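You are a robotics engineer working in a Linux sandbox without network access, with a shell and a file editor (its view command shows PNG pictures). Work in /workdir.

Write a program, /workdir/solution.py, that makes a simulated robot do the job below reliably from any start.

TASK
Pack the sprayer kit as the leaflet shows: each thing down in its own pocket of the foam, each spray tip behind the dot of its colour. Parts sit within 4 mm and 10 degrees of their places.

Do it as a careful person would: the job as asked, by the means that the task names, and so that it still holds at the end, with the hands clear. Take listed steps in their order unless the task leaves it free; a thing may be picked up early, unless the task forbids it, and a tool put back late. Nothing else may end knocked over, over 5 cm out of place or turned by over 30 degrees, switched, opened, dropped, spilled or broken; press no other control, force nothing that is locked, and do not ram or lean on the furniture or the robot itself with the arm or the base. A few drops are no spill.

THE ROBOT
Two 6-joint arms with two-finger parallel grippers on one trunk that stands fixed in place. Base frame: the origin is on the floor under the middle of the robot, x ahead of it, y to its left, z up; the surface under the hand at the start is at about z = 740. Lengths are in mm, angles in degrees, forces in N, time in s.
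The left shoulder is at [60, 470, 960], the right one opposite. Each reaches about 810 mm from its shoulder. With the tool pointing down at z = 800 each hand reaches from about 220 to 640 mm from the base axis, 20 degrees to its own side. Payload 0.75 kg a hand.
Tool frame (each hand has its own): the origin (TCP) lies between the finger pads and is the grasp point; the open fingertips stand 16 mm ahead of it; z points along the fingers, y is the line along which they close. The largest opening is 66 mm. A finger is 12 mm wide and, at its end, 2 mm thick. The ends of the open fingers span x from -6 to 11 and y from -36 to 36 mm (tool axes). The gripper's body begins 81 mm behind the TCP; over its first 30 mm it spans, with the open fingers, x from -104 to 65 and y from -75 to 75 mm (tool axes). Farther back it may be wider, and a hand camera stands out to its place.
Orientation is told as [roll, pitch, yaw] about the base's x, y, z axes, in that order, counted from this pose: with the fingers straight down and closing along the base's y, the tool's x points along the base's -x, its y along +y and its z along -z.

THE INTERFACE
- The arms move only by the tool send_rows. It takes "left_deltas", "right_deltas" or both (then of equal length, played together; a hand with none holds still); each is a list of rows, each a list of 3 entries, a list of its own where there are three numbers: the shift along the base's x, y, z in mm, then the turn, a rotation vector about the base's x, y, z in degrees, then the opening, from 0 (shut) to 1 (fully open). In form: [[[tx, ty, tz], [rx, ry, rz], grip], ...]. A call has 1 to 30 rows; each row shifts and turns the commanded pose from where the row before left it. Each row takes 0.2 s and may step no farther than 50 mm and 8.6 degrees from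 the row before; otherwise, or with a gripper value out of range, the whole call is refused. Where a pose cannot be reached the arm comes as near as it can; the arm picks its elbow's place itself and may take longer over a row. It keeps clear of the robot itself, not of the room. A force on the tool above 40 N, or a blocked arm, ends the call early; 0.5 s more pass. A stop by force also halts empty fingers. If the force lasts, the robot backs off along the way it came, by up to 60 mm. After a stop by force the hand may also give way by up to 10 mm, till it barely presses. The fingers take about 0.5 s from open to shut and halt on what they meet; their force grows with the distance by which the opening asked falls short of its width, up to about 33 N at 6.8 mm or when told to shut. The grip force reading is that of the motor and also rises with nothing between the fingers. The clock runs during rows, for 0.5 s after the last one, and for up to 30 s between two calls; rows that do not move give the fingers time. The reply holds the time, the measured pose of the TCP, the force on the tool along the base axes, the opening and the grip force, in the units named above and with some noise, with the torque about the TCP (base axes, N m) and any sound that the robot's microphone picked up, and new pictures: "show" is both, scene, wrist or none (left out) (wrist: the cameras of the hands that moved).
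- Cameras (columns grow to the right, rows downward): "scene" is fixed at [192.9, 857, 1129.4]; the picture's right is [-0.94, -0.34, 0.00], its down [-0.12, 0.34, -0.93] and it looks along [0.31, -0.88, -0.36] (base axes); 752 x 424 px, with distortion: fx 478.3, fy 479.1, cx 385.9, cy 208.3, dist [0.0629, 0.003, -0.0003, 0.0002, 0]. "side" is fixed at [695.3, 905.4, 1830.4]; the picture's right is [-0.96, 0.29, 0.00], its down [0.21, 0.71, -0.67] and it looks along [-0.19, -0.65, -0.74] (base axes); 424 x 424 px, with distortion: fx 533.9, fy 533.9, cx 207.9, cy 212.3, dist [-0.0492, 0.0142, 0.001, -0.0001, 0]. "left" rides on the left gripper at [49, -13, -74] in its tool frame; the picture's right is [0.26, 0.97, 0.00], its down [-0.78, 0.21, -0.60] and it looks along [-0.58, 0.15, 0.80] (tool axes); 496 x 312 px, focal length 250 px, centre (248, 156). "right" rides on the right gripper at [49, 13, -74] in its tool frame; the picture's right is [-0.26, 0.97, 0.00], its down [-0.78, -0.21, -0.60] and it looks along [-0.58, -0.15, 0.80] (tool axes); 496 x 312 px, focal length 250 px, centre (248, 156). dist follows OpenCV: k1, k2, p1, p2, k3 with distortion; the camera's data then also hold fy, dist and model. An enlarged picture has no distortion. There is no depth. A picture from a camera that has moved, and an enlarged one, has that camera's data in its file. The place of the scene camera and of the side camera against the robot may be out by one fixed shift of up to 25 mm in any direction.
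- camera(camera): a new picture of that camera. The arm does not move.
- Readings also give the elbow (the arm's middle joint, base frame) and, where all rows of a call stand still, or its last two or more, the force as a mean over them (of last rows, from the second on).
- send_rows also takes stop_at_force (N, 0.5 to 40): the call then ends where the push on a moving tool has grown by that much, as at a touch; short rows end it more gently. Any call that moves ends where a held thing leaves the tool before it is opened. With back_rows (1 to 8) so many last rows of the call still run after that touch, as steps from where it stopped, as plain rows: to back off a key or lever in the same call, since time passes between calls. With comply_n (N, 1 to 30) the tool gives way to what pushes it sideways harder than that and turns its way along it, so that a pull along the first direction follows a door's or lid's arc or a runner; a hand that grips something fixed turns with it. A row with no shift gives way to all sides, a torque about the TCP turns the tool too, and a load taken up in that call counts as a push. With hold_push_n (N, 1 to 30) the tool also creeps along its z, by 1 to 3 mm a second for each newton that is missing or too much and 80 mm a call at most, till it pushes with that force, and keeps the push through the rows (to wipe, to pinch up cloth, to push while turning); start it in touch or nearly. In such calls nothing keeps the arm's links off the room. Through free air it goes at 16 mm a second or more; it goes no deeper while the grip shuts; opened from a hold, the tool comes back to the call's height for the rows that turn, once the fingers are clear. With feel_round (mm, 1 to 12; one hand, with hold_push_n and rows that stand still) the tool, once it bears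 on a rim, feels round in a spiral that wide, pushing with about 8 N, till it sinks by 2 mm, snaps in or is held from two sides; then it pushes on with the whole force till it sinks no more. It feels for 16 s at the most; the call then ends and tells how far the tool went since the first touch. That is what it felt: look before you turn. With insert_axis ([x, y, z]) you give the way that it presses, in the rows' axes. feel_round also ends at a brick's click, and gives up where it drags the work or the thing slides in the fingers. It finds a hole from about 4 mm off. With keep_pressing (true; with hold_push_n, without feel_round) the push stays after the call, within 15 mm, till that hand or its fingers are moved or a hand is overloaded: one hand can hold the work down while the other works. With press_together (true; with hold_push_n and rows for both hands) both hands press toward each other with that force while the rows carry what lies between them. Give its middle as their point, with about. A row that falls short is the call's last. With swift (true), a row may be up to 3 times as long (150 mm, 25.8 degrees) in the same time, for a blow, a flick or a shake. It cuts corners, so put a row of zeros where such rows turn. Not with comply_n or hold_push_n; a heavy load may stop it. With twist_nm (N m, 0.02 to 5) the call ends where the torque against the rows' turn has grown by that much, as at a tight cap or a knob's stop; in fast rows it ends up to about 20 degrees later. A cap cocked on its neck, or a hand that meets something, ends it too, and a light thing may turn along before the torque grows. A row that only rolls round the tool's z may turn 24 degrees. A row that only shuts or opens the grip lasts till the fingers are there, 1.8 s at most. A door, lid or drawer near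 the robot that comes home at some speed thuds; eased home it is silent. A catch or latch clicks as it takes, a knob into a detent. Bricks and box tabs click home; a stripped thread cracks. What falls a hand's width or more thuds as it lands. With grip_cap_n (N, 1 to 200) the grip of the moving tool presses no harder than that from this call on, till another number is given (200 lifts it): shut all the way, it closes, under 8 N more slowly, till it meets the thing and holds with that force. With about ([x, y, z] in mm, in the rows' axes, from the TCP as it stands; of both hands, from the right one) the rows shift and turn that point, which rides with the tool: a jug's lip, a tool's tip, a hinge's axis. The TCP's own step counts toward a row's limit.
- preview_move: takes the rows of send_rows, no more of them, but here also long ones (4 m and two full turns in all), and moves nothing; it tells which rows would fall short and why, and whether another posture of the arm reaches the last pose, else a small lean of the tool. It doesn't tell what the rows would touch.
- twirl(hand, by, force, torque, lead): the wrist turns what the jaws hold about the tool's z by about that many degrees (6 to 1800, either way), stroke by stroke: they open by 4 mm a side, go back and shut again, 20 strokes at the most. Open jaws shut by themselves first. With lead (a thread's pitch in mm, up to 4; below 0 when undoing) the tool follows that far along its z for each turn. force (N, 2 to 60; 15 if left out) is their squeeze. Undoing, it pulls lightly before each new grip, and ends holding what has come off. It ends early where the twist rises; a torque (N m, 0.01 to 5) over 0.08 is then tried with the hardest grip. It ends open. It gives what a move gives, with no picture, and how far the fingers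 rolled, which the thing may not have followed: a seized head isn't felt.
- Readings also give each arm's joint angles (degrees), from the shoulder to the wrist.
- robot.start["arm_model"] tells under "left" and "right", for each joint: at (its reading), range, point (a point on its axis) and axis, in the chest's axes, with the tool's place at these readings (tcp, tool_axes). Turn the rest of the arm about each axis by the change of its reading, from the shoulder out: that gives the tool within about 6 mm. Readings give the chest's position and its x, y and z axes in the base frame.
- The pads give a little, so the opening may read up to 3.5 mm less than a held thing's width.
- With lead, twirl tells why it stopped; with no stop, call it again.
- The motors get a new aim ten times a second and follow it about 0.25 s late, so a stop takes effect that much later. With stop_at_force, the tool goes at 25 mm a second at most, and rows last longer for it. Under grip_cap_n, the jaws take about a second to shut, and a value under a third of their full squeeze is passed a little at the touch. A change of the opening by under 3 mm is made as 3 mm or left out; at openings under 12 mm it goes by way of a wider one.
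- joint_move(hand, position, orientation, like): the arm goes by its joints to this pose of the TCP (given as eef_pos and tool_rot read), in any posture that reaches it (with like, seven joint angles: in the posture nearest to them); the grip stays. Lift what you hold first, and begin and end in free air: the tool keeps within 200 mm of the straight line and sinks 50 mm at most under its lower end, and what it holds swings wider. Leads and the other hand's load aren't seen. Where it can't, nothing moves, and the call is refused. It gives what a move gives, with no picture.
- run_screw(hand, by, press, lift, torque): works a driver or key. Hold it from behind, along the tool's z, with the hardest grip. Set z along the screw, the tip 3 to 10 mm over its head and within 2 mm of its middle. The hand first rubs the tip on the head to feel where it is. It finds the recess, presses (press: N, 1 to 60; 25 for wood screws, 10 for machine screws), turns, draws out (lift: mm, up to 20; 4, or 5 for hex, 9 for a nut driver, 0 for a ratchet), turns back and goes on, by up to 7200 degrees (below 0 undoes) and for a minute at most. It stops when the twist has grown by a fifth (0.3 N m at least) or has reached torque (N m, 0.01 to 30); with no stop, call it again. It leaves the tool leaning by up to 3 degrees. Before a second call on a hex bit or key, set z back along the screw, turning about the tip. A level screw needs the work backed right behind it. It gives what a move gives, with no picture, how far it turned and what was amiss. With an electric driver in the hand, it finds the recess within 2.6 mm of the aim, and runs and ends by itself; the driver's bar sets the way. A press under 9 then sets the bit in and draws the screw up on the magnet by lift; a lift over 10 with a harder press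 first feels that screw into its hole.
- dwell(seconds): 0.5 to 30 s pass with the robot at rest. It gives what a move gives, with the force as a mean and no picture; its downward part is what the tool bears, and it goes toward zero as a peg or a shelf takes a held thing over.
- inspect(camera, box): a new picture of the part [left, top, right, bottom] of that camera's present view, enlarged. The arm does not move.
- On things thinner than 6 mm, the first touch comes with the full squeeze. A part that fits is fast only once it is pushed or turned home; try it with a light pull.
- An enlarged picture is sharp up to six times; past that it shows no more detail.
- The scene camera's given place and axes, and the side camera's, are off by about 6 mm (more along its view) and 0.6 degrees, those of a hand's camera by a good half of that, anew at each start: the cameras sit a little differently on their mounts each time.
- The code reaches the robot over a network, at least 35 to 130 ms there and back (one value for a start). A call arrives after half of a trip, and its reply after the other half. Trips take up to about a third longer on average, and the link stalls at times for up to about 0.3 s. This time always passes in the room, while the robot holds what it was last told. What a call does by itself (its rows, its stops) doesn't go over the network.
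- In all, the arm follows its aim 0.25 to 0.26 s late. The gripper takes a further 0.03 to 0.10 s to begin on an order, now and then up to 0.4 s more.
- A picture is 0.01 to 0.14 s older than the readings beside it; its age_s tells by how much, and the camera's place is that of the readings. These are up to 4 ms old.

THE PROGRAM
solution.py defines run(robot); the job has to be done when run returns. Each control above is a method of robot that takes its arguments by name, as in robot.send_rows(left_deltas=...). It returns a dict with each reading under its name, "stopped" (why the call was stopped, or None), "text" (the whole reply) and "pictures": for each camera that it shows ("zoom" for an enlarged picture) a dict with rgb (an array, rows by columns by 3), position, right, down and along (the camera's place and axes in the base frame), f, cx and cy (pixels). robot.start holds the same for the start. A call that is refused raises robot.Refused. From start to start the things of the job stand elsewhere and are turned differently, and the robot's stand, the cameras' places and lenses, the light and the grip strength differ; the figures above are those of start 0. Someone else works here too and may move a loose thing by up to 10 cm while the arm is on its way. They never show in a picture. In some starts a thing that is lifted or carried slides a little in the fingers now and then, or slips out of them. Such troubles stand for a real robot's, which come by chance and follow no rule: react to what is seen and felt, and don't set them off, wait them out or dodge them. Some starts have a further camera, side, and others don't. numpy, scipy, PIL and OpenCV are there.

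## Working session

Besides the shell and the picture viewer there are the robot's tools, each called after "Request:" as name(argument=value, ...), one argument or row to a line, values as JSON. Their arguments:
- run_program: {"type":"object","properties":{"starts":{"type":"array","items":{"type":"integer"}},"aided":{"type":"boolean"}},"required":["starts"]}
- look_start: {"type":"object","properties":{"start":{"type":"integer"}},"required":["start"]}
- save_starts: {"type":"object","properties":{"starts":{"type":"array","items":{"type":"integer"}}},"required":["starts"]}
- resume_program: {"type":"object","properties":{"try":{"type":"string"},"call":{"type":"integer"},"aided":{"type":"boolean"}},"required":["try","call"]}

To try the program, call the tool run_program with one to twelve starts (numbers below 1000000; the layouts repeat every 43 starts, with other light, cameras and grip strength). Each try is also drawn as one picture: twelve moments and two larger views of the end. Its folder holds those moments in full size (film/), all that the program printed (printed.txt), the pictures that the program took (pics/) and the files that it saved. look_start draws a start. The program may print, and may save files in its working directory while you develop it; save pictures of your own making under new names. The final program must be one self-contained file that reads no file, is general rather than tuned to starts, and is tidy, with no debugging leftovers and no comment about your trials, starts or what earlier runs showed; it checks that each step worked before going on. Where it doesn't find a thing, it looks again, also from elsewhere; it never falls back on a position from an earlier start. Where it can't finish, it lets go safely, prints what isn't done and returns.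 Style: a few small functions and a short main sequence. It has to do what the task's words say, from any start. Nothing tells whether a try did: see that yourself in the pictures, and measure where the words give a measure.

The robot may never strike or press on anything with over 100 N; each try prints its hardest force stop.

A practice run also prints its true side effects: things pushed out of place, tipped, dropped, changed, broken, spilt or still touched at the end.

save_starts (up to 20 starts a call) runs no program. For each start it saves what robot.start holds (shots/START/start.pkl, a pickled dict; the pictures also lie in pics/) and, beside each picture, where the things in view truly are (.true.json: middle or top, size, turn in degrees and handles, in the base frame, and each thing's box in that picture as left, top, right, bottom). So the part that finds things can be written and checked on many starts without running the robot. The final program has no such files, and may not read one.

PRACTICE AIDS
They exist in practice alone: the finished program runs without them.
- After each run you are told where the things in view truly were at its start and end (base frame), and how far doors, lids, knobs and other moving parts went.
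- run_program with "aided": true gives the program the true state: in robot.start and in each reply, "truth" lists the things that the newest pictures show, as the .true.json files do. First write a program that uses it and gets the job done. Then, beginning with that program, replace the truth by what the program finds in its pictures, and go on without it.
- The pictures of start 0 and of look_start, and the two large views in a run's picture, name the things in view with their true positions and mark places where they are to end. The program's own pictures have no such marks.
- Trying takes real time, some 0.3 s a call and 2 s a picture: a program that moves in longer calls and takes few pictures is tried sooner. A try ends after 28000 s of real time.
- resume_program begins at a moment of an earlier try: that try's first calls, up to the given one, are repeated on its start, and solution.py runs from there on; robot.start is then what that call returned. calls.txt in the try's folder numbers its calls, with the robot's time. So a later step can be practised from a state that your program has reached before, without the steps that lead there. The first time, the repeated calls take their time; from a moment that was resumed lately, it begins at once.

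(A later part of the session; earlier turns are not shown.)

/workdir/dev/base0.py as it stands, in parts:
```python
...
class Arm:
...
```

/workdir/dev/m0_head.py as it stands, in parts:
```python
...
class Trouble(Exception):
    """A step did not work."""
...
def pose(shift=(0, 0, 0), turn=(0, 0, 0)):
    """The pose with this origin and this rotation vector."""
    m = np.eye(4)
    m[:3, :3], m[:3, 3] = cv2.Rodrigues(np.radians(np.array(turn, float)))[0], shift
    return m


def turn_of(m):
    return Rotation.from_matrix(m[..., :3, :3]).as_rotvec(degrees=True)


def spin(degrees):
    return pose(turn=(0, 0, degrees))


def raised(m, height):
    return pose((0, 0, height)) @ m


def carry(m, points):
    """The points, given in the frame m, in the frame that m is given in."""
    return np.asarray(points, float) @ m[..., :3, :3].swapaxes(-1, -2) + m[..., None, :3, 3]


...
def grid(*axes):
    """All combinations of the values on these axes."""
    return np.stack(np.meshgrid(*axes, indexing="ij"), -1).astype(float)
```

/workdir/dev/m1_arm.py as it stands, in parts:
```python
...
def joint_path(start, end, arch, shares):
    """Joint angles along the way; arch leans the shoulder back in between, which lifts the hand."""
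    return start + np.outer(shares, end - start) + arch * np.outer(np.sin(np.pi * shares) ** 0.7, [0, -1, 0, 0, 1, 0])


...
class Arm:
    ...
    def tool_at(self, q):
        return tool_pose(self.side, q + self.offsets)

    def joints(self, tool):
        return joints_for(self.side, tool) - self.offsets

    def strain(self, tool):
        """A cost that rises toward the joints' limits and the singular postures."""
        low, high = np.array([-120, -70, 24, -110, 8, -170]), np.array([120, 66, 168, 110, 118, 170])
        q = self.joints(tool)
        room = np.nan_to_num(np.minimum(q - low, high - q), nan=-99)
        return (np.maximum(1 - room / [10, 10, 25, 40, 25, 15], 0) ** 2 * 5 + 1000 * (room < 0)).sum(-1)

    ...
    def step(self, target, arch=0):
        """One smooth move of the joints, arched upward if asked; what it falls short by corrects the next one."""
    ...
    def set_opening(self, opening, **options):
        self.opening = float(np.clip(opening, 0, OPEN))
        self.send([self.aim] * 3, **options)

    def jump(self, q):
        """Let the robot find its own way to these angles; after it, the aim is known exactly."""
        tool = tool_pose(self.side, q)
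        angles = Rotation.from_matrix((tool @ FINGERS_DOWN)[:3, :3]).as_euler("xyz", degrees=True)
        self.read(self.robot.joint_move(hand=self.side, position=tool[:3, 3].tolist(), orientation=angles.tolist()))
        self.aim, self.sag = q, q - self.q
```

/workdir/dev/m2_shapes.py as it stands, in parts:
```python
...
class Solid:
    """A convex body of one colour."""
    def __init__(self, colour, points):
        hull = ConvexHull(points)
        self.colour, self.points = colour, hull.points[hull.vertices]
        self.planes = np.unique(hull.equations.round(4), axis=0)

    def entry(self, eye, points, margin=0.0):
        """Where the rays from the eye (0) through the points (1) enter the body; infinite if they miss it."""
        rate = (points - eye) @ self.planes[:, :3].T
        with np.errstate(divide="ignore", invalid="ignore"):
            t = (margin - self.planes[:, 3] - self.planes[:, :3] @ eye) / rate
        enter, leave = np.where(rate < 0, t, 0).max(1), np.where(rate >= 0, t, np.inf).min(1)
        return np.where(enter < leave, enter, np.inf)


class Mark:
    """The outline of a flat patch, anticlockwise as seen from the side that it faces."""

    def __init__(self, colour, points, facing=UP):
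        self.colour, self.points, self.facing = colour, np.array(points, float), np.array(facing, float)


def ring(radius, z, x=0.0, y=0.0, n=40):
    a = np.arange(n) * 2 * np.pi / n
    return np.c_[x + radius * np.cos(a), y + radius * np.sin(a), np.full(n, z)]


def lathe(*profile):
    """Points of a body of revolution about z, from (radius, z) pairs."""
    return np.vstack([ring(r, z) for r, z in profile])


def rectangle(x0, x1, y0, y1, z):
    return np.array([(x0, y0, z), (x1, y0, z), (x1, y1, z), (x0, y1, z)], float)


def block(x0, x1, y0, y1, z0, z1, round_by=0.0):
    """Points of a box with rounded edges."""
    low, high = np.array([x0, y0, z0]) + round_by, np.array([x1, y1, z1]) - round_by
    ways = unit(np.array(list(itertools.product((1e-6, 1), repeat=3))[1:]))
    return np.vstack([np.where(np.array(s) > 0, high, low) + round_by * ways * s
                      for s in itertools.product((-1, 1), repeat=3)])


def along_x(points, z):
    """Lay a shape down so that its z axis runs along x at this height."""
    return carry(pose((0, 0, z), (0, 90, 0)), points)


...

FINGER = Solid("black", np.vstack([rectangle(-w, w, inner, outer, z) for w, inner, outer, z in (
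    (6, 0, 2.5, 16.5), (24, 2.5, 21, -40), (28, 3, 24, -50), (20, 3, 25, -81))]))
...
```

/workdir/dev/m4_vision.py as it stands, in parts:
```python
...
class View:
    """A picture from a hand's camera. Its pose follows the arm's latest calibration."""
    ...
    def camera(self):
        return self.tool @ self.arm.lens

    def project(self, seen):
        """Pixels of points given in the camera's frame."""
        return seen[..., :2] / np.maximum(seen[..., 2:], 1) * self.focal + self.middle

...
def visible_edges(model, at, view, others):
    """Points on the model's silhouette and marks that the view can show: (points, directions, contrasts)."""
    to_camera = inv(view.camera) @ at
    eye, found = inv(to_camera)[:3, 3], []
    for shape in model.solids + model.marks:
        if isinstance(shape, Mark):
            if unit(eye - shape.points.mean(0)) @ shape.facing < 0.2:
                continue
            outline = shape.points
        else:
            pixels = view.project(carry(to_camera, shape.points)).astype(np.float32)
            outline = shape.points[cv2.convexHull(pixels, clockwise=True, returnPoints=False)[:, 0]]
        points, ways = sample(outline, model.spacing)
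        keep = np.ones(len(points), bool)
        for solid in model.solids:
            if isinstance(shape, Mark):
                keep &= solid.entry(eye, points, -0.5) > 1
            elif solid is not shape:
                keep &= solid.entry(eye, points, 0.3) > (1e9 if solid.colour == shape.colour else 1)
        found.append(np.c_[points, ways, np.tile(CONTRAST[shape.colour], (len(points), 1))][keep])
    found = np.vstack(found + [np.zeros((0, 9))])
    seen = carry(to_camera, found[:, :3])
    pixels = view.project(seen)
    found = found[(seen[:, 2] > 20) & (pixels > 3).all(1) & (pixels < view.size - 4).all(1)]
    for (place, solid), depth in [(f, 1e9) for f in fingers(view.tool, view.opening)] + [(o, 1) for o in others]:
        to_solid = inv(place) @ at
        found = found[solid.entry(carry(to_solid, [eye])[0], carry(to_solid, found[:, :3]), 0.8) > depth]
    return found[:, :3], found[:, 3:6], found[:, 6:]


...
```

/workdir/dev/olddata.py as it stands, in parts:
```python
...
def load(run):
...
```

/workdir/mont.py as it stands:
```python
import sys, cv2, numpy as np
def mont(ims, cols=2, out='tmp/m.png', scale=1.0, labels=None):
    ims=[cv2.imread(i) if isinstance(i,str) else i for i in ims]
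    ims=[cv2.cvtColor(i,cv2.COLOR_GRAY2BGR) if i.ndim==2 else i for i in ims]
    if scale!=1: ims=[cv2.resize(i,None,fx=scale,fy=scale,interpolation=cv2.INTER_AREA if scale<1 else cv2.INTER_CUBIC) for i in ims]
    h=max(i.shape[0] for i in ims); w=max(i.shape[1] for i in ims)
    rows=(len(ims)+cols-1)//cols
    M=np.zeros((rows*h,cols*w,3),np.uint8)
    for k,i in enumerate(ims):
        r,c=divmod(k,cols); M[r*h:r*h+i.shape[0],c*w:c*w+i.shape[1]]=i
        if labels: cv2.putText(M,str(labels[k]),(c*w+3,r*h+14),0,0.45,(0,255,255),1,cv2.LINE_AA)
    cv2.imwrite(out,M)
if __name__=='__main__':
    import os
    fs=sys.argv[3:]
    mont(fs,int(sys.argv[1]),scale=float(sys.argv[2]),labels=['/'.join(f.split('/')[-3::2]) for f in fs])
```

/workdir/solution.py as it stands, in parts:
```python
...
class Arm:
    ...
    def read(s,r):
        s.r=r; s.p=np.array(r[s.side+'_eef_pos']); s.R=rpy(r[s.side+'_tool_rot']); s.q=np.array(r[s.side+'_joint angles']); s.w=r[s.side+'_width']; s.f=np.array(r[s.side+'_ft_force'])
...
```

```bash
cd /workdir; python3 - <<'E'
s=open('dev/m2_shapes.py').read()
s=s[:s.index('FINGER = Solid')]
s=s.replace('''        self.planes = np.unique(hull.equations.round(4), axis=0)
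''','''        self.planes, self.facets = np.unique(hull.equations.round(4), axis=0), hull.points[hull.simplices]
''')
s=s.replace('''        return np.where(enter < leave, enter, np.inf)
''','''        return np.where(enter < leave, enter, np.inf)

    def skin(self, spacing):
        """Points all over the surface, about this far apart."""
        n = int(norm(self.facets - np.roll(self.facets, 1, 1), axis=2).max() / spacing) + 2
        shares = np.array([(a, b, n - a - b) for a in range(n + 1) for b in range(n + 1 - a)]) / n
        points = np.vstack([self.points, *(shares @ self.facets)])
        return points[np.unique((points / spacing).round(), axis=0, return_index=True)[1]]
''')
s=s.replace('''def along_x(points, z):
    """Lay a shape down so that its z axis runs along x at this height."""
    return carry(pose((0, 0, z), (0, 90, 0)), points)
''','''def oval(a, b, z, power):
    """Between an ellipse (power 1) and a rectangle (power 0)."""
    circle = ring(1, 0, n=32)
    return np.sign(circle) * abs(circle) ** power * [a, b, 0] + [0, 0, z]


def along_x(points, z, y=0.0):
    """Lay a shape down so that its z axis runs along x."""
    return carry(pose((0, y, z), (0, 90, 0)), points)


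def along_y(points, z, x=0.0):
    return carry(pose((x, 0, z), (-90, 0, 0)), points)
''')
s+='''FINGERTIP = 16.5
FINGER = Solid("black", np.vstack([rectangle(-w, w, inner, outer, z) for w, inner, outer, z in (
    (6, 0, 2.5, FINGERTIP), (24, 2.5, 21, -40), (28, 3, 24, -50), (20, 3, 25, -81))]))
FINGER_SKIN = FINGER.skin(6)
HAND_SKIN = np.vstack([Solid("black", points).skin(16) for points in (
    block(-17, 17, -75, 75, -100, -81), block(-45, 32, -32, 32, -135, -100), block(25, 65, -28, 28, -100, -72),
    np.vstack([rectangle(-104, -45, -21, 21, -105), rectangle(-124, -45, -21, 21, -145)]),
    block(-28, 28, -28, 28, -230, -135))])


def fingers(tool, opening):
    """The two fingers, as (pose, solid) pairs."""
    return [(tool @ spin(a) @ pose((0, opening / 2, 0)), FINGER) for a in (0, 180)]

'''
open('dev/m2_shapes.py','w').write(s)
E
cat > dev/m3_kit.py <<'E'

# ---------------------------------------------------------------- the kit

FOAM, RIM = 38.0, 65.0
SAME = np.eye(4)
ANY_SPIN = [spin(a) for a in range(0, 360, 15)]


class Thing:
    """Something rigid, with its origin under its middle. Its pose is None until it is found."""

    def __init__(self, name, solids, marks=(), spacing=1.5):
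        self.name, self.solids, self.marks, self.spacing = name, list(solids), list(marks), spacing
        self.points = np.vstack([solid.points for solid in solids])
        self.middle = (self.points.min(0) + self.points.max(0)) / 2
        self.radius = norm(self.points - self.middle, axis=1).max()
        self.pose, self.rests = None, [SAME]

    @property
    def place(self):
        return carry(self.pose, [self.middle])[0]


class Grip:
    """A pose of the tool in a part's frame, the part's width there, and how unwelcome it is."""

    def __init__(self, tool, width, cost):
        self.tool, self.width, self.cost = tool, width, cost


def pinches(point, width, depth, yaws, cost=0.0):
    """Grips that close on this point at every pitch; the fingertips end depth below it."""
    grips = []
    for yaw, pitch in itertools.product(yaws, range(-50, 51, 5)):
        bite = max((depth - 6 * abs(np.sin(np.radians(pitch)))) / np.cos(np.radians(pitch)), 1.5)
        tool = pose(point) @ spin(yaw) @ pose(turn=(0, 180 + pitch, 0)) @ pose((0, 0, bite - FINGERTIP))
        grips.append(Grip(tool, width, cost + (pitch / 20) ** 2))
    return grips


class Part(Thing):
    """seat is its place in the box, twins the turns that leave it the same, rests the ways it can lie."""

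    def __init__(self, name, seat, solids, grips, marks=(), twins=(SAME,), rests=(SAME,), squeeze=200, spacing=1.5):
        super().__init__(name, solids, marks, spacing)
        self.seat, self.grips, self.squeeze = pose(seat), grips, squeeze
        self.twins, self.rests = np.array(twins), list(rests)
        self.skin = np.vstack([solid.skin(8) for solid in solids])


def about(point, turn):
    return pose(point, turn) @ pose(-np.array(point))


def sprayer():
    bars = [block(-92.8, -57.5, -92.6, 35, 7, 47, 3), block(-16.5, -2.2, -82, 35, 7, 47, 3),
            block(-80, -12, -92.6, -72.5, 7, 47, 3), block(-80, -8, 12.5, 35, 7, 47, 3)]
    rear = along_x(np.vstack([oval(24.5, 31, -111, 0.8), oval(26.4, 32.8, -109, 0.8), oval(26.4, 32.8, 4, 0.8)]), 27, 59.2)
    front = along_x(np.vstack([oval(24.8, 31.2, 4, 0.8), oval(24.7, 30, 110.6, 0.8)]), 27, 59.2)
    knob = along_y(lathe((14, 20), (14, 35)), 27, 60)
    screws = [Mark("dark", ring(3, 47, x, y)) for x, y in ((-82.7, 19), (-9.3, 19.2), (-82.7, -81.5), (-12.8, -81.4))]
    grips = [grip for y in (-5, -25, -45) for grip in pinches((-9.4, y, 37), 14.3, 9, (90, 270), -0.3 * y)]
    return Part("sprayer", (-49.85, 23.3, 11), [Solid("white", p) for p in (rear, front, knob, *bars)], grips, screws,
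                rests=[about((0, 59, 27), (2.7, 0, 0))], spacing=3)


def bottle(x):
    solids = [Solid("white", block(-22.1, 22.1, -49.2, 31.3, 0, 44.3, 5.8)),
              Solid("blue", along_y(lathe((14.2, 31.3), (14.2, 49)), 22.1))]
    return Part("bottle", (x, -27.8, 16.5), solids, pinches((0, -6, 32), 44.2, 9, (90, 270)), spacing=2.5)


def hank():
    cable = np.vstack([oval(33.5 - inset, 12 - inset, z, 0.81) for inset, z in ((2, 0), (0, 2), (0, 16.4), (2, 18.3))])
    solids = [Solid("black", cable), Solid("white", block(-10, 10, -12, 12, 0, 17.9))]
    return Part("cable hank", (85, -103, 30), solids, pinches((0, 0, 12), 24, 5, (0, 180)),
                [Mark("light", rectangle(-10, 10, -12, 12, 17.9))], twins=[SAME, spin(180)])


def battery():
    solids = [Solid("purple", along_x(lathe((8.1, -32.5), (9, -31.6), (9, 19)), 9)),
              Solid("red", along_x(lathe((9, 19), (9, 31.6), (8.1, 32.5)), 9))]
    return Part("battery", (-8, -103, 29.5), solids, pinches((0, 0, 9), 18, 4.5, (0, 180)))


def brush():
    solids = [Solid("orange", block(-45, 21.8, -6.1, 6.1, 0, 16.1, 2.7)),
              Solid("white", block(21.8, 45.1, -5.1, 5.1, 1.2, 15.2, 2))]
    return Part("brush", (-110, -103, 31), solids, pinches((-2, 0, 11), 12.2, 5, (0, 180)))


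def adaptor():
    grips = pinches((0, 0, 32), 25.8, 10, (90,)) + pinches((0, 0, 32), 40, 10, (0,), 1)
    return Part("adaptor", (148, 28, 17.5), [Solid("black", block(-12.9, 12.9, -20, 20, 0, 42, 2.8))], grips,
                [Mark("light", rectangle(-2.5, 2.5, -6.1, 6.1, 42))], twins=[SAME, spin(180)])


def cup():
    return Part("cup", (102, 30, 18), [Solid("blue", lathe((18.5, 0), (18.5, 42)))], pinches((0, 0, 31), 37, 9, (0,)),
                [Mark("dark", ring(16.9, 42))], twins=ANY_SPIN, squeeze=12)


def funnel():
    solids = [Solid("yellow", lathe((25, 0), (25, 9.8), (6, 26))), Solid("yellow", lathe((6, 26), (5, 44)))]
    return Part("funnel", (125, 88, 19), solids, pinches((0, 0, 36), 11, 7, (0,)),
                [Mark("dark", ring(3.8, 44))], twins=ANY_SPIN, squeeze=15)


def tip(colour, x):
    return Part(f"{colour} tip", (x, -18, 23), [Solid(colour, lathe((8.95, 0), (8.95, 23.7), (5, 30.7)))],
                pinches((0, 0, 19), 17.9, 6, (0,)), [Mark("light", ring(5, 30.7)), Mark("dark", ring(1.55, 30.7))],
                twins=ANY_SPIN, rests=[SAME, pose((-15, 0, 9), (0, 90, 0))], spacing=1)


def spare_filter(x):
    twins = ANY_SPIN + [about((0, 0, 16), (0, 180, 0)) @ turn for turn in ANY_SPIN]
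    return Part("filter", (x, -62, 24), [Solid("orange", lathe((8, 0), (9, 1), (9, 31), (8, 32)))],
                pinches((0, 0, 21), 18, 7, (0,)), twins=twins, rests=[SAME, pose((-16, 0, 9), (0, 90, 0))], spacing=1)


def kit_box():
    """The box in its own frame: x runs to the right as the leaflet shows it, y to the sprayer's side."""
    outlines = [[(-163.1, 49.1), (-144.3, 49.1), (-144.3, -70.3), (-50.5, -70.3), (-50.5, 49.1), (-6.3, 49.1),
                 (-6.3, 37.2), (26.3, 37.2), (26.3, 49.1), (63.4, 49.1), (63.4, 116.9), (-163.1, 116.9)]]
    outlines += [[(x - 23, -78), (x + 23, -78), (x + 23, 4), (x + 15.3, 4), (x + 15.3, 22.4), (x - 15.3, 22.4),
                  (x - 15.3, 4), (x - 23, 4)] for x in (-12, 50)]
    pockets = [np.c_[outline, np.full(len(outline), FOAM)] for outline in outlines]
    pockets += [rectangle(x - a, x + a, y - b, y + b, FOAM) for x, y, a, b in (
        (-110, -103, 46, 7), (-8, -103, 33.5, 10), (85, -103, 35, 13), (148, 28, 14, 21), (0, 0, 176, 130.9))]
    pockets += [ring(r, FOAM, x, y) for x, y, r in (
        (125, 88, 25.95), (102, 30, 19.45), (94, -18, 9.82), (124, -18, 9.82), (154, -18, 9.82),
        (105, -62, 9.82), (145, -62, 9.82))]
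    walls = [block(-179, -176, -134, 134, 0, RIM), block(176, 179, -134, 134, 0, RIM),
             block(-179, 179, -134, -131, 0, RIM), block(-179, 179, 131, 134, 0, RIM)]
    marks = [Mark("dark", pocket) for pocket in pockets] + [Mark("light", rectangle(-179, 179, -134, 134, RIM))]
    return Thing("box", [Solid(None, p) for p in [block(-176, 176, -131, 131, 0, FOAM)] + walls], marks, spacing=4)

E
cat > dev/m5_motion.py <<'E'

# ---------------------------------------------------------------- moving among things

CORNER, SPAN = np.array([0.0, -900.0]), np.array([1000.0, 1800.0])
STAND = Solid(None, block(-300, 172, -610, 610, 770, 835))


def table_cells(size):
    return grid(*(np.arange(low, low + span, size) for low, span in zip(CORNER, SPAN)))


class Terrain:
    """The height of everything over the table, in three layers that keep more and more distance."""

    CELL = 2.0

    def __init__(self, clutter, bodies):
        cells = table_cells(self.CELL)
        top = cv2.resize(clutter.astype(np.float32), cells.shape[1::-1], interpolation=cv2.INTER_NEAREST)
        for place, solid in bodies + [(SAME, STAND)]:
            corners = self.index(carry(place, solid.points))
            patch = tuple(slice(low, high + 1) for low, high in zip(corners.min(0), corners.max(0)))
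            under = np.c_[cells[patch].reshape(-1, 2), np.zeros(top[patch].size)]
            sky = carry(inv(place), [under.mean(0) + 1e6 * UP])[0]
            heights = 1e6 * (1 - solid.entry(sky, carry(inv(place), under)))
            top[patch] = np.maximum(top[patch], heights.reshape(top[patch].shape))
        self.layers = np.dstack([top] + [cv2.dilate(top, cv2.getStructuringElement(cv2.MORPH_ELLIPSE, (n, n))) + lift
                                         for n, lift in ((5, 0), (15, 10))])

    def index(self, points):
        return np.clip((points[..., :2] - CORNER) / self.CELL + 0.5, 0, SPAN / self.CELL - 1).astype(int)

    def depth(self, points):
        """How deep the deepest of each set of points lies in each layer."""
        at = self.index(points)
        return np.maximum(self.layers[at[..., 0], at[..., 1]] - points[..., 2:], 0).max(-2)

    def cost(self, tools, opening):
        """Large where the hand would hit something, small where it would come near."""
        tips = np.vstack([carry(place, FINGER_SKIN) for place, _ in fingers(SAME, opening)])
        return self.depth(carry(tools, tips)) @ [20, 0.5, 0] + self.depth(carry(tools, HAND_SKIN)) @ [0, 20, 0.5]


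def pose_costs(arm, tools, terrain, opening):
    """The cost of holding each of these tool poses."""
    costs = arm.strain(tools)
    costs[costs < 1000] += terrain.cost(tools[costs < 1000], opening)
    return costs


def travel(arm, tool, terrain):
    """Go to a pose in free air, in an arch over what lies between."""
    target, shares = arm.joints(tool), np.linspace(0.02, 0.98, 30)
    if arm.strain(tool) >= 1000:
        raise Trouble(f"the {arm.side} arm cannot reach that far")

    def risk(arch):
        tools = np.array([arm.tool_at(q) for q in joint_path(arm.q, target, arch, shares)])
        tips = np.vstack([carry(place, FINGER_SKIN) for place, _ in fingers(SAME, arm.width)])
        points = np.vstack([tips, HAND_SKIN] + ([carry(arm.load.held, arm.load.skin)] if arm.load else []))
        return (terrain.depth(carry(tools, points) - 5 * UP) @ [10, 3, 1]).sum() + arch

    arm.step(target, min((0, 3, 6, 10, 16, 24, 34), key=risk))


VIEWS = np.array([spin(yaw) @ pose(turn=(0, 180 - tilt, 0)) @ spin(roll)
                  for tilt, yaw in [(0, 0)] + list(itertools.product((14, 28, 42), range(0, 360, 30)))
                  for roll in range(0, 360, 30)])


def viewpoints(arm, target, distance, terrain):
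    """Tool poses from which the camera has the target above the fingertips, with their costs."""
    tools = pose(target) @ VIEWS @ pose((0, 0, -distance), (-13, 0, 0)) @ inv(arm.lens)
    return tools, pose_costs(arm, tools, terrain, OPEN) + 30 * (1 + VIEWS[:, 2, 2])

E
cat > dev/log.py <<'E'


# ---- development only
import pickle as _pk, time as _tm, traceback as _tb
_L = []
def note(tag, *x): _L.append(("note", tag, x))
def _pack(r):
    r = dict(r)
    if r.get("pictures"): r["pictures"] = {k: {**p, "rgb": cv2.imencode(".png", p["rgb"])[1]} for k, p in r["pictures"].items()}
    return r
class _Log:
    def __init__(s, robot): s.r = robot; s.start = robot.start; s.Refused = robot.Refused; _L.append(("start", {}, _pack(robot.start)))
    def __getattr__(s, n):
        def f(**k):
            r = getattr(s.r, n)(**k); _L.append((n, k, _pack(r))); return r
        return f
_run = run
def run(robot):
    np.set_printoptions(precision=1, suppress=True, linewidth=170); t = _tm.process_time()
    try: _run(_Log(robot))
    except Exception: print(_tb.format_exc())
    finally:
        if not hasattr(robot, "replay"): _pk.dump(_L, open("log.pkl", "wb"))
        print("cpu %.0f s, %d calls" % (_tm.process_time() - t, sum(l[0] != "note" for l in _L)))
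E
cat > build.sh <<'E'
#!/bin/bash
# build.sh [extra files...]: modules + extras -> solution.py
cd /workdir; cat dev/m[0-9]_*.py "$@" > solution.py; python3 -c "import solution" 
E
chmod +x build.sh; sed -i 's/for shape in model.solids + model.marks:/for shape in [solid for solid in model.solids if solid.colour] + model.marks:/' dev/m4_vision.py; ./build.sh; python3 -c "
from solution import *
import time
print(len(FINGER_SKIN),len(HAND_SKIN),len(VIEWS))
t=time.time(); P=[sprayer(),bottle(0),hank(),battery(),brush(),adaptor(),cup(),funnel(),tip('red',0),spare_filter(0)]; b=kit_box(); print(time.time()-t,[len(p.skin) for p in P])
t=time.time(); T=Terrain(np.full((100,180),740.),[(pose((500,0,740)),s) for p in P+[b] for s in p.solids]); print(time.time()-t, T.layers.max((0,1)))
"
```

```text
376 361 444
0.11720561981201172 [1935, 356, 122, 84, 116, 114, 114, 138, 42, 42]
0.04095864295959473 [835. 835. 845.]
```

```bash
cd /workdir; python3 - <<'E'
from mont import mont
mont([f'shots/{s}/pics/000_{c}.png' for s in range(10) for c in('left','right')],5,scale=.6)
E
```

```text
(no output)
```

View /workdir/tmp/m.png

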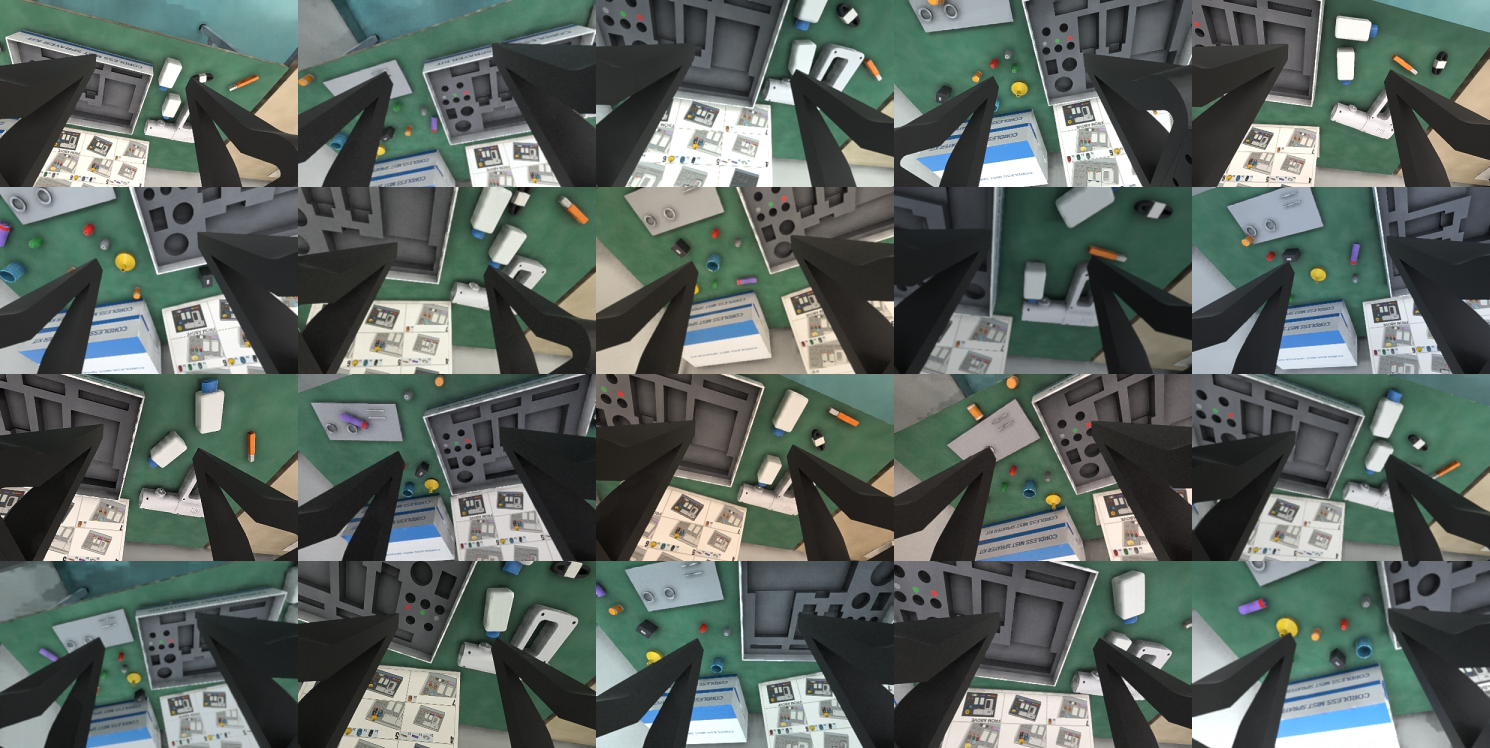

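```bash
cd /workdir; sed -i 's/(0, 0, -distance), (-13, 0, 0))/(0, 0, -distance), (-15, 0, 0))/; s/return tools, pose_costs(arm, tools, terrain, OPEN) + 30/return tools, pose_costs(arm, tools, terrain, arm.opening) + 30/' dev/m5_motion.py
cat > dev/m6_bench.py <<'E'

# ---------------------------------------------------------------- the bench

class Bench:
    """The arms and all that is known about the things on the table."""

    def __init__(self, robot):
        self.robot, self.arms = robot, [Arm(robot, side) for side in SHOULDER]
        self.box, self.parts = kit_box(), []
        self.clutter = np.full(table_cells(10).shape[:2], TABLE + 290)

    def bodies(self, but=None):
        """The (pose, solid) pairs of everything that lies somewhere known."""
        return [(thing.pose, solid) for thing in [self.box] + self.parts
                if thing.pose is not None and thing is not but for solid in thing.solids]

    def terrain(self, but=None):
        return Terrain(self.clutter, self.bodies(but))


def snap(arm):
    return View(arm, arm.robot.camera(camera=arm.side)["pictures"][arm.side])


def park_pose(arm):
    return pose(SHOULDER[arm.side] * [1, 1.1, 1] + [250, 0, 110]) @ FINGERS_DOWN


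def look_at(bench, arm, target, distance):
    """A picture of this place, from as nearly above as is convenient."""
    terrain = bench.terrain()
    tools, costs = viewpoints(arm, target, distance, terrain)
    costs += 0.03 * np.nan_to_num(abs(arm.joints(tools) - arm.q).max(1))
    travel(arm, tools[costs.argmin()], terrain)
    return snap(arm)


def survey(bench, arm):
    """Overlapping pictures of this arm's half of the table."""
    arm.set_opening(0)
    side = np.sign(SHOULDER[arm.side][1])
    route = [(260, 600), (260, 360), (260, 110), (440, 40), (620, 150), (440, 280), (620, 400), (620, 620), (440, 560)]
    return [look_at(bench, arm, (x, side * y, TABLE), 420) for x, y in route]


def calibrate(bench, sightings):
    """Find the joints' offsets, the lenses' poses and the box's pose that explain all (view, fit) pairs."""
    start = pose((*bench.box.pose[:2, 3], TABLE), turn_of(bench.box.pose) * UP)
    spread = np.r_[([4] * 6 + [4, 4, 8] + [0.5] * 3) * 2, 50, 50, 10]
    floor = np.diag(np.square([0.25] * 3 + [0.08] * 3))
    weights = [inv(np.linalg.cholesky(inv(fit.certainty) + floor)) for _, fit in sightings]

    def misfit(x):
        for arm, own in zip(bench.arms, x[:24].reshape(2, 12)):
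            arm.offsets, arm.lens = own[:6], arm.mount @ pose(own[6:9], own[9:])
        bench.box.pose = start @ pose((x[24], x[25], 0), (0, 0, x[26]))
        errors = np.array([inv(bench.box.pose) @ view.camera @ fit.seen for view, fit in sightings])
        errors = np.c_[errors[:, :3, 3], turn_of(errors)]
        return np.concatenate([w @ error for w, error in zip(weights, errors)] + [x / spread])

    return misfit(least_squares(misfit, np.zeros(27), loss="soft_l1", f_scale=2, x_scale=spread, max_nfev=40).x)


def fit_box(bench, guess, view, reaches, slack=(30, 30, 30, 5, 5, 6)):
    fit = Fit(bench.box, guess, [view], slack, reaches, bench.bodies(bench.box), axes=guess, pivot=guess[:3, 3])
    fit.seen = inv(view.camera) @ fit.pose
    return fit


def sight_box(bench, view, guess):
    """The best fit of the box around a guess that may be some centimetres out, or None."""
    tries = []
    for dx, dy in sorted(itertools.product((0, -14, 14, -28, 28), repeat=2), key=norm):
        tries.append(fit_box(bench, guess @ pose((dx, dy, 0)), view, (12, 8, 5, 3, 2)))
        if tries[-1].quality > 0.75:
            break
    best = max(tries, key=lambda fit: fit.quality)
    return best if best.quality > 0.6 and best.count > 150 else None


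def study_box(bench, arm, sightings):
    """Look at the box from postures that differ as much as they can."""
    terrain = bench.terrain()
    options = [viewpoints(arm, carry(bench.box.pose, [(x, 0, FOAM)])[0], distance, terrain)
               for x in (-70, 0, 70) for distance in (190, 270)]
    tools, costs = map(np.concatenate, zip(*options))
    tools = tools[(costs < costs.min() + 14) & (terrain.cost(raised(tools, -35), 0) == 0)]
    joints, apart = arm.joints(tools) * [2, 1.5, 1, 1, 1, 0.5], np.full(len(tools), 1e3)
    for _ in range(8):
        best = apart.argmax()
        apart = np.minimum(apart, norm(joints - joints[best], axis=1))
        travel(arm, tools[best], terrain)
        view = snap(arm)
        fit = sight_box(bench, view, bench.box.pose)
        if fit:
            sightings.append((view, fit))
            calibrate(bench, sightings)

E
cat > dev/x1.py <<'E'

def run(robot):
    bench = Bench(robot)
    t = [t for t in robot.start["truth"] if t["name"] == "kit box"][0]
    for arm in bench.arms:
        arm.jump(arm.joints(park_pose(arm)))
    sightings = []
    for arm in bench.arms:
        note("survey")
        views = survey(bench, arm)
        bench.box.pose = pose([*t["centre"][:2], 740], (0, 0, t["yaw"]))
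        for view in sorted(views, key=lambda v: norm(v.camera[:2, 3] - bench.box.pose[:2, 3]))[:4]:
            fit = sight_box(bench, view, bench.box.pose)
            if fit:
                sightings.append((view, fit)); calibrate(bench, sightings)
        n = len(sightings)
        c = table_cells(10); bench.clutter = np.where(c[..., 0] > t["centre"][0] + 170, 1020, 740)
        note("study")
        study_box(bench, arm, sightings)
        bench.clutter = bench.clutter * 0 + 1030
        travel(arm, park_pose(arm), bench.terrain())
        print(arm.side, n, len(sightings), end="; ")
    r = calibrate(bench, sightings)
    print("rms", r[:-27].std().round(2), "box", bench.box.pose[:2, 3] - t["centre"][:2], turn_of(bench.box.pose)[2] - t["yaw"])
    note("cal", [(a.offsets, a.lens) for a in bench.arms], bench.box.pose)
E
./build.sh dev/x1.py dev/log.py
```

```text
(no output)
```

Request:
run_program(
  starts=[0],
  aided=true,
)

```text
start 0: the program ran to its end; ended at 57 s after 26 calls; force stops 0; side effects: none; picture: runs/017_start0/film.png
truly, at the start (base frame, mm): kit box middle [547.0, -60.0, 772.0], turned -93.0 degrees; cordless sprayer middle [619.0, 277.0, 764.0], turned -92.0 degrees; refill bottle middle [559.0, 225.0, 762.0], turned -91.0 degrees; refill bottle middle [437.0, 178.0, 762.0], turned -94.0 degrees; cleaning brush middle [414.0, 431.0, 748.0], turned -43.0 degrees; spare battery middle [616.0, -283.0, 749.0], turned -21.0 degrees; banded cable hank middle [427.0, 291.0, 749.0], turned 113.0 degrees; small funnel middle [686.0, -536.0, 762.0], turned 39.0 degrees; dosing cup middle [581.0, -620.0, 761.0], turned 8.0 degrees; charging adaptor middle [602.0, -446.0, 761.0], turned 17.0 degrees; spray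 tip middle [515.0, -412.0, 755.0], turned -61.0 degrees; spray tip middle [510.0, -362.0, 755.0], turned -106.0 degrees; spray tip middle [547.0, -291.0, 755.0], turned 32.0 degrees; spare filter middle [354.0, -545.0, 756.0], turned 91.0 degrees; spare filter middle [613.0, -373.0, 756.0], turned -116.0 degrees; kitting board middle [428.0, -410.0, 746.0], turned -90.0 degrees
truly, at the end (base frame, mm): kit box middle [547.0, -60.0, 772.0], turned -93.0 degrees; cordless sprayer middle [619.0, 277.0, 764.0], turned -92.0 degrees; refill bottle middle [559.0, 225.0, 762.0], turned -91.0 degrees; refill bottle middle [437.0, 178.0, 762.0], turned -94.0 degrees; cleaning brush middle [414.0, 431.0, 748.0], turned -43.0 degrees; banded cable hank middle [427.0, 291.0, 749.0], turned 113.0 degrees; small funnel middle [686.0, -536.0, 762.0], turned 39.0 degrees; dosing cup middle [581.0, -620.0, 761.0], turned 8.0 degrees; charging adaptor middle [602.0, -446.0, 761.0], turned 17.0 degrees; spray tip middle [515.0, -412.0, 755.0], turned -61.0 degrees; spray tip middle [510.0, -362.0, 755.0], turned -106.0 degrees; spray tip middle [547.0, -291.0, 755.0], turned 32.0 degrees; spare filter middle [354.0, -545.0, 756.0], turned 91.0 degrees; spare filter middle [613.0, -373.0, 756.0], turned -116.0 degrees; kitting board middle [428.0, -410.0, 746.0], turned -90.0 degrees
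Traceback (most recent call last):
  File "solution.py", line 753, in run
    try: _run(_Log(robot))
         ~~~~^^^^^^^^^^^^^
  File "solution.py", line 727, in run
    study_box(bench, arm, sightings)
    ~~~~~~~~~^^^^^^^^^^^^^^^^^^^^^^^
  File "solution.py", line 702, in study_box
    travel(arm, tools[best], terrain)
    ~~~~~~^^^^^^^^^^^^^^^^^^^^^^^^^^^
  File "solution.py", line 590, in travel
    raise Trouble(f"the {arm.side} arm cannot reach that far")
<run_path>.Trouble: the left arm cannot reach that far

cpu 3 s, 27 calls
```

```bash
cd /workdir; python3 - <<'E'
s=open('dev/m6_bench.py').read()
old=s[s.index("    joints, apart = arm.joints(tools)"):s.index("        view = snap(arm)\n        fit = sight_box(bench, view, bench.box.pose)")]
new='''    joints, apart = arm.joints(tools), np.full(len(tools), 1e3)
    for _ in range(8):
        q = joints[apart.argmax()]
        apart = np.minimum(apart, norm((joints - q) * [2, 1.5, 1, 1, 1, 0.5], axis=1))
        travel(arm, arm.tool_at(q), terrain)
'''
open('dev/m6_bench.py','w').write(s.replace(old,new))
E
./build.sh dev/x1.py dev/log.py
cat > dev/rp.py <<'E'
"load logs; replay"
import sys,glob,pickle,cv2,numpy as np,os,time
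sys.path.insert(0,'/workdir'); sys.path.insert(0,'/workdir/dev')
from mont import mont
np.set_printoptions(precision=2,suppress=True,linewidth=170)
for f in sorted(glob.glob('/workdir/dev/m[0-9]_*.py')): exec(compile(open(f).read(),f,'exec'))
def note(*a): pass
def unpack(r):
    if isinstance(r,dict) and r.get('pictures'): r={**r,'pictures':{k:{**p,'rgb':cv2.imdecode(p['rgb'],1)} for k,p in r['pictures'].items()}}
    return r
def loadlog(run): return pickle.load(open(glob.glob(f'/workdir/runs/{run}*/log.pkl')[0],'rb'))
class Replay:
    replay=True
    class Refused(Exception): pass
    def __init__(s,L): s.start=unpack(L[0][2]); s.C=[l for l in L[1:] if l[0]!='note']; s.i=0
    def __getattr__(s,n):
        def f(**k):
            m,kk,r=s.C[s.i]; s.i+=1
            assert m==n,(s.i,m,n)
            return unpack(r)
        return f
def allviews(L):
    "bench with the final calibration, and every picture as (index in log, last note, View)"
    b=Bench(Replay(L)); arms={a.side:a for a in b.arms}; V=[]; tag=None
    for i,(n,k,r) in enumerate(L[1:],1):
        if n=='note':
            tag=(k,r)
            if k=='cal':
                for a,(o,l) in zip(b.arms,r[0]): a.offsets,a.lens=o,l
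                b.box.pose=r[1]
        elif n in('camera','inspect'):
            p=unpack(r)['pictures']; v=View(arms[k['camera']],p.get('zoom') or p[k['camera']]); v.tag=tag; v.i=i; V.append(v)
        elif 'left_width' in r or 'right_width' in r:
            for a in b.arms:
                if a.side+'_width' in r: a.read(r)
    return b,V
def bgr(v): return v.rgb[...,::-1].clip(0,255).astype(np.uint8).copy()
def draw(model,at,v,others=(),im=None,col=(255,0,255)):
    im=bgr(v) if im is None else im; pts,_,_=visible_edges(model,at,v,others)
    for q in v.project(carry(inv(v.camera)@at,pts)): cv2.circle(im,tuple((q*16).astype(int)),12,col,-1,cv2.LINE_AA,4)
    return im
E
```

```text
(no output)
```

Request:
run_program(
  starts=[0],
  aided=true,
)

```text
start 0: the program ran to its end; ended at 230 s after 83 calls; force stops 0; side effects: none; picture: runs/018_start0/film.png
truly, at the start (base frame, mm): kit box middle [547.0, -60.0, 772.0], turned -93.0 degrees; cordless sprayer middle [619.0, 277.0, 764.0], turned -92.0 degrees; refill bottle middle [559.0, 225.0, 762.0], turned -91.0 degrees; refill bottle middle [437.0, 178.0, 762.0], turned -94.0 degrees; cleaning brush middle [414.0, 431.0, 748.0], turned -43.0 degrees; spare battery middle [616.0, -283.0, 749.0], turned -21.0 degrees; banded cable hank middle [427.0, 291.0, 749.0], turned 113.0 degrees; small funnel middle [686.0, -536.0, 762.0], turned 39.0 degrees; dosing cup middle [581.0, -620.0, 761.0], turned 8.0 degrees; charging adaptor middle [602.0, -446.0, 761.0], turned 17.0 degrees; spray tip middle [515.0, -412.0, 755.0], turned -61.0 degrees; spray tip middle [510.0, -362.0, 755.0], turned -106.0 degrees; spray tip middle [547.0, -291.0, 755.0], turned 32.0 degrees;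 spare filter middle [354.0, -545.0, 756.0], turned 91.0 degrees; spare filter middle [613.0, -373.0, 756.0], turned -116.0 degrees; kitting board middle [428.0, -410.0, 746.0], turned -90.0 degrees
truly, at the end (base frame, mm): kit box middle [547.0, -60.0, 772.0], turned -93.0 degrees; cordless sprayer middle [619.0, 277.0, 764.0], turned -92.0 degrees; refill bottle middle [559.0, 225.0, 762.0], turned -91.0 degrees; refill bottle middle [437.0, 178.0, 762.0], turned -94.0 degrees; cleaning brush middle [414.0, 431.0, 748.0], turned -43.0 degrees; spare battery middle [616.0, -283.0, 749.0], turned -21.0 degrees; banded cable hank middle [427.0, 291.0, 749.0], turned 113.0 degrees; small funnel middle [686.0, -536.0, 762.0], turned 39.0 degrees; dosing cup middle [581.0, -620.0, 761.0], turned 8.0 degrees; charging adaptor middle [602.0, -446.0, 761.0], turned 17.0 degrees; spray tip middle [515.0, -412.0, 755.0], turned -61.0 degrees; spray tip middle [510.0, -362.0, 755.0], turned -106.0 degrees; spray tip middle [547.0, -291.0, 755.0], turned 32.0 degrees; spare filter middle [354.0, -545.0, 756.0], turned 91.0 degrees; spare filter middle [613.0, -373.0, 756.0], turned -116.0 degrees; kitting board middle [428.0, -410.0, 746.0], turned -90.0 degrees
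left 3 11; right 14 22; rms 0.84 box [0.3 2.2] 0.38199819186924344
cpu 14 s, 84 calls
```

```bash
cd /workdir; cat > dev/v1.py <<'E'
exec(open('dev/rp.py').read())
b,V=allviews(loadlog('018'))
print([a.offsets for a in b.arms])
mont([draw(b.box,b.box.pose,v) for v in V[:9]+V[9:12]+V[17:26]+V[26:29]],6,scale=.53)
E
python3 dev/v1.py
```

```text
Traceback (most recent call last):
  File "/workdir/dev/v1.py", line 2, in <module>
    b,V=allviews(loadlog('018'))
                 ~~~~~~~^^^^^^^
  File "<string>", line 11, in loadlog
IndexError: list index out of range
```

View /workdir/tmp/m.png

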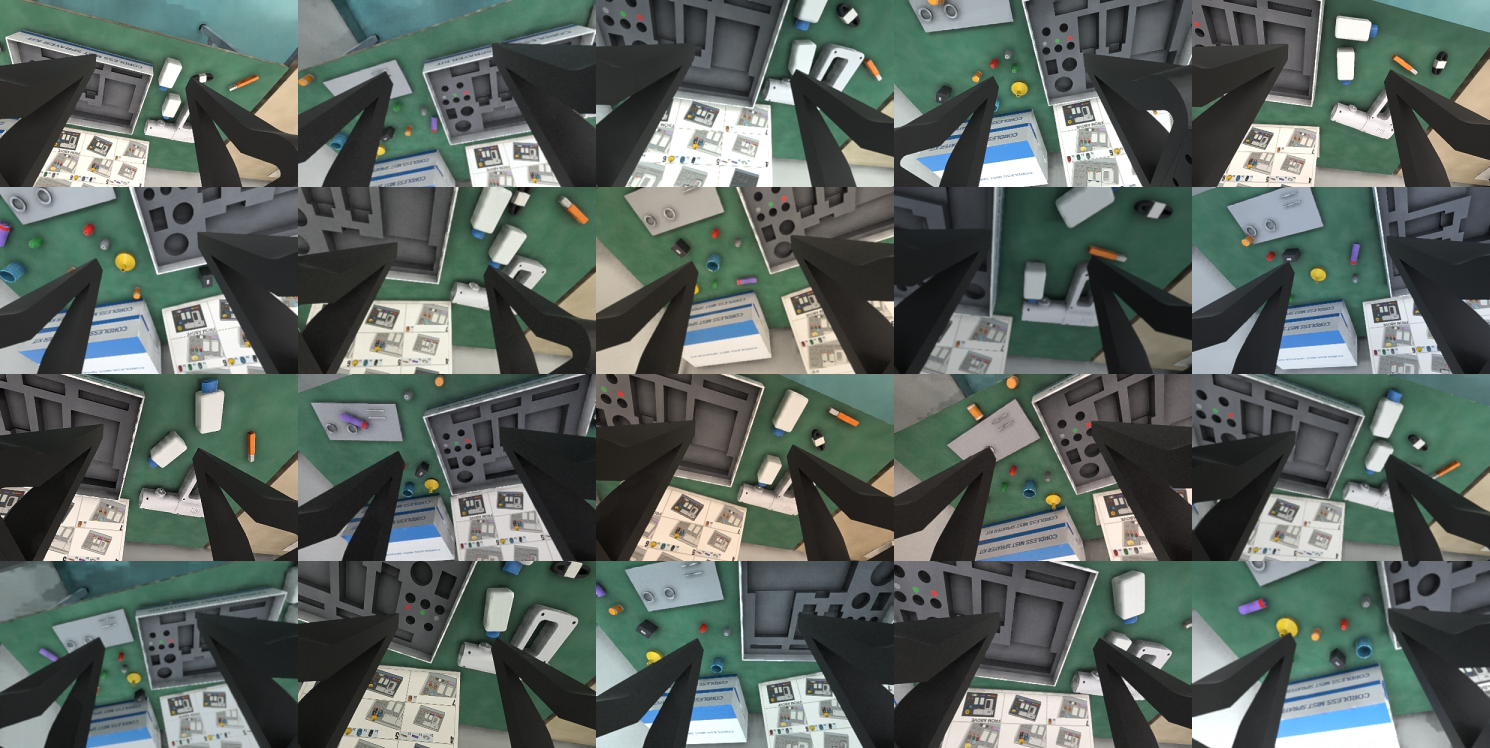

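```bash
cd /workdir; sed -i 's/if not hasattr(robot, "replay")/if type(robot).__name__ != "Replay"/' dev/log.py; ./build.sh dev/x1.py dev/log.py
```

```text
(no output)
```

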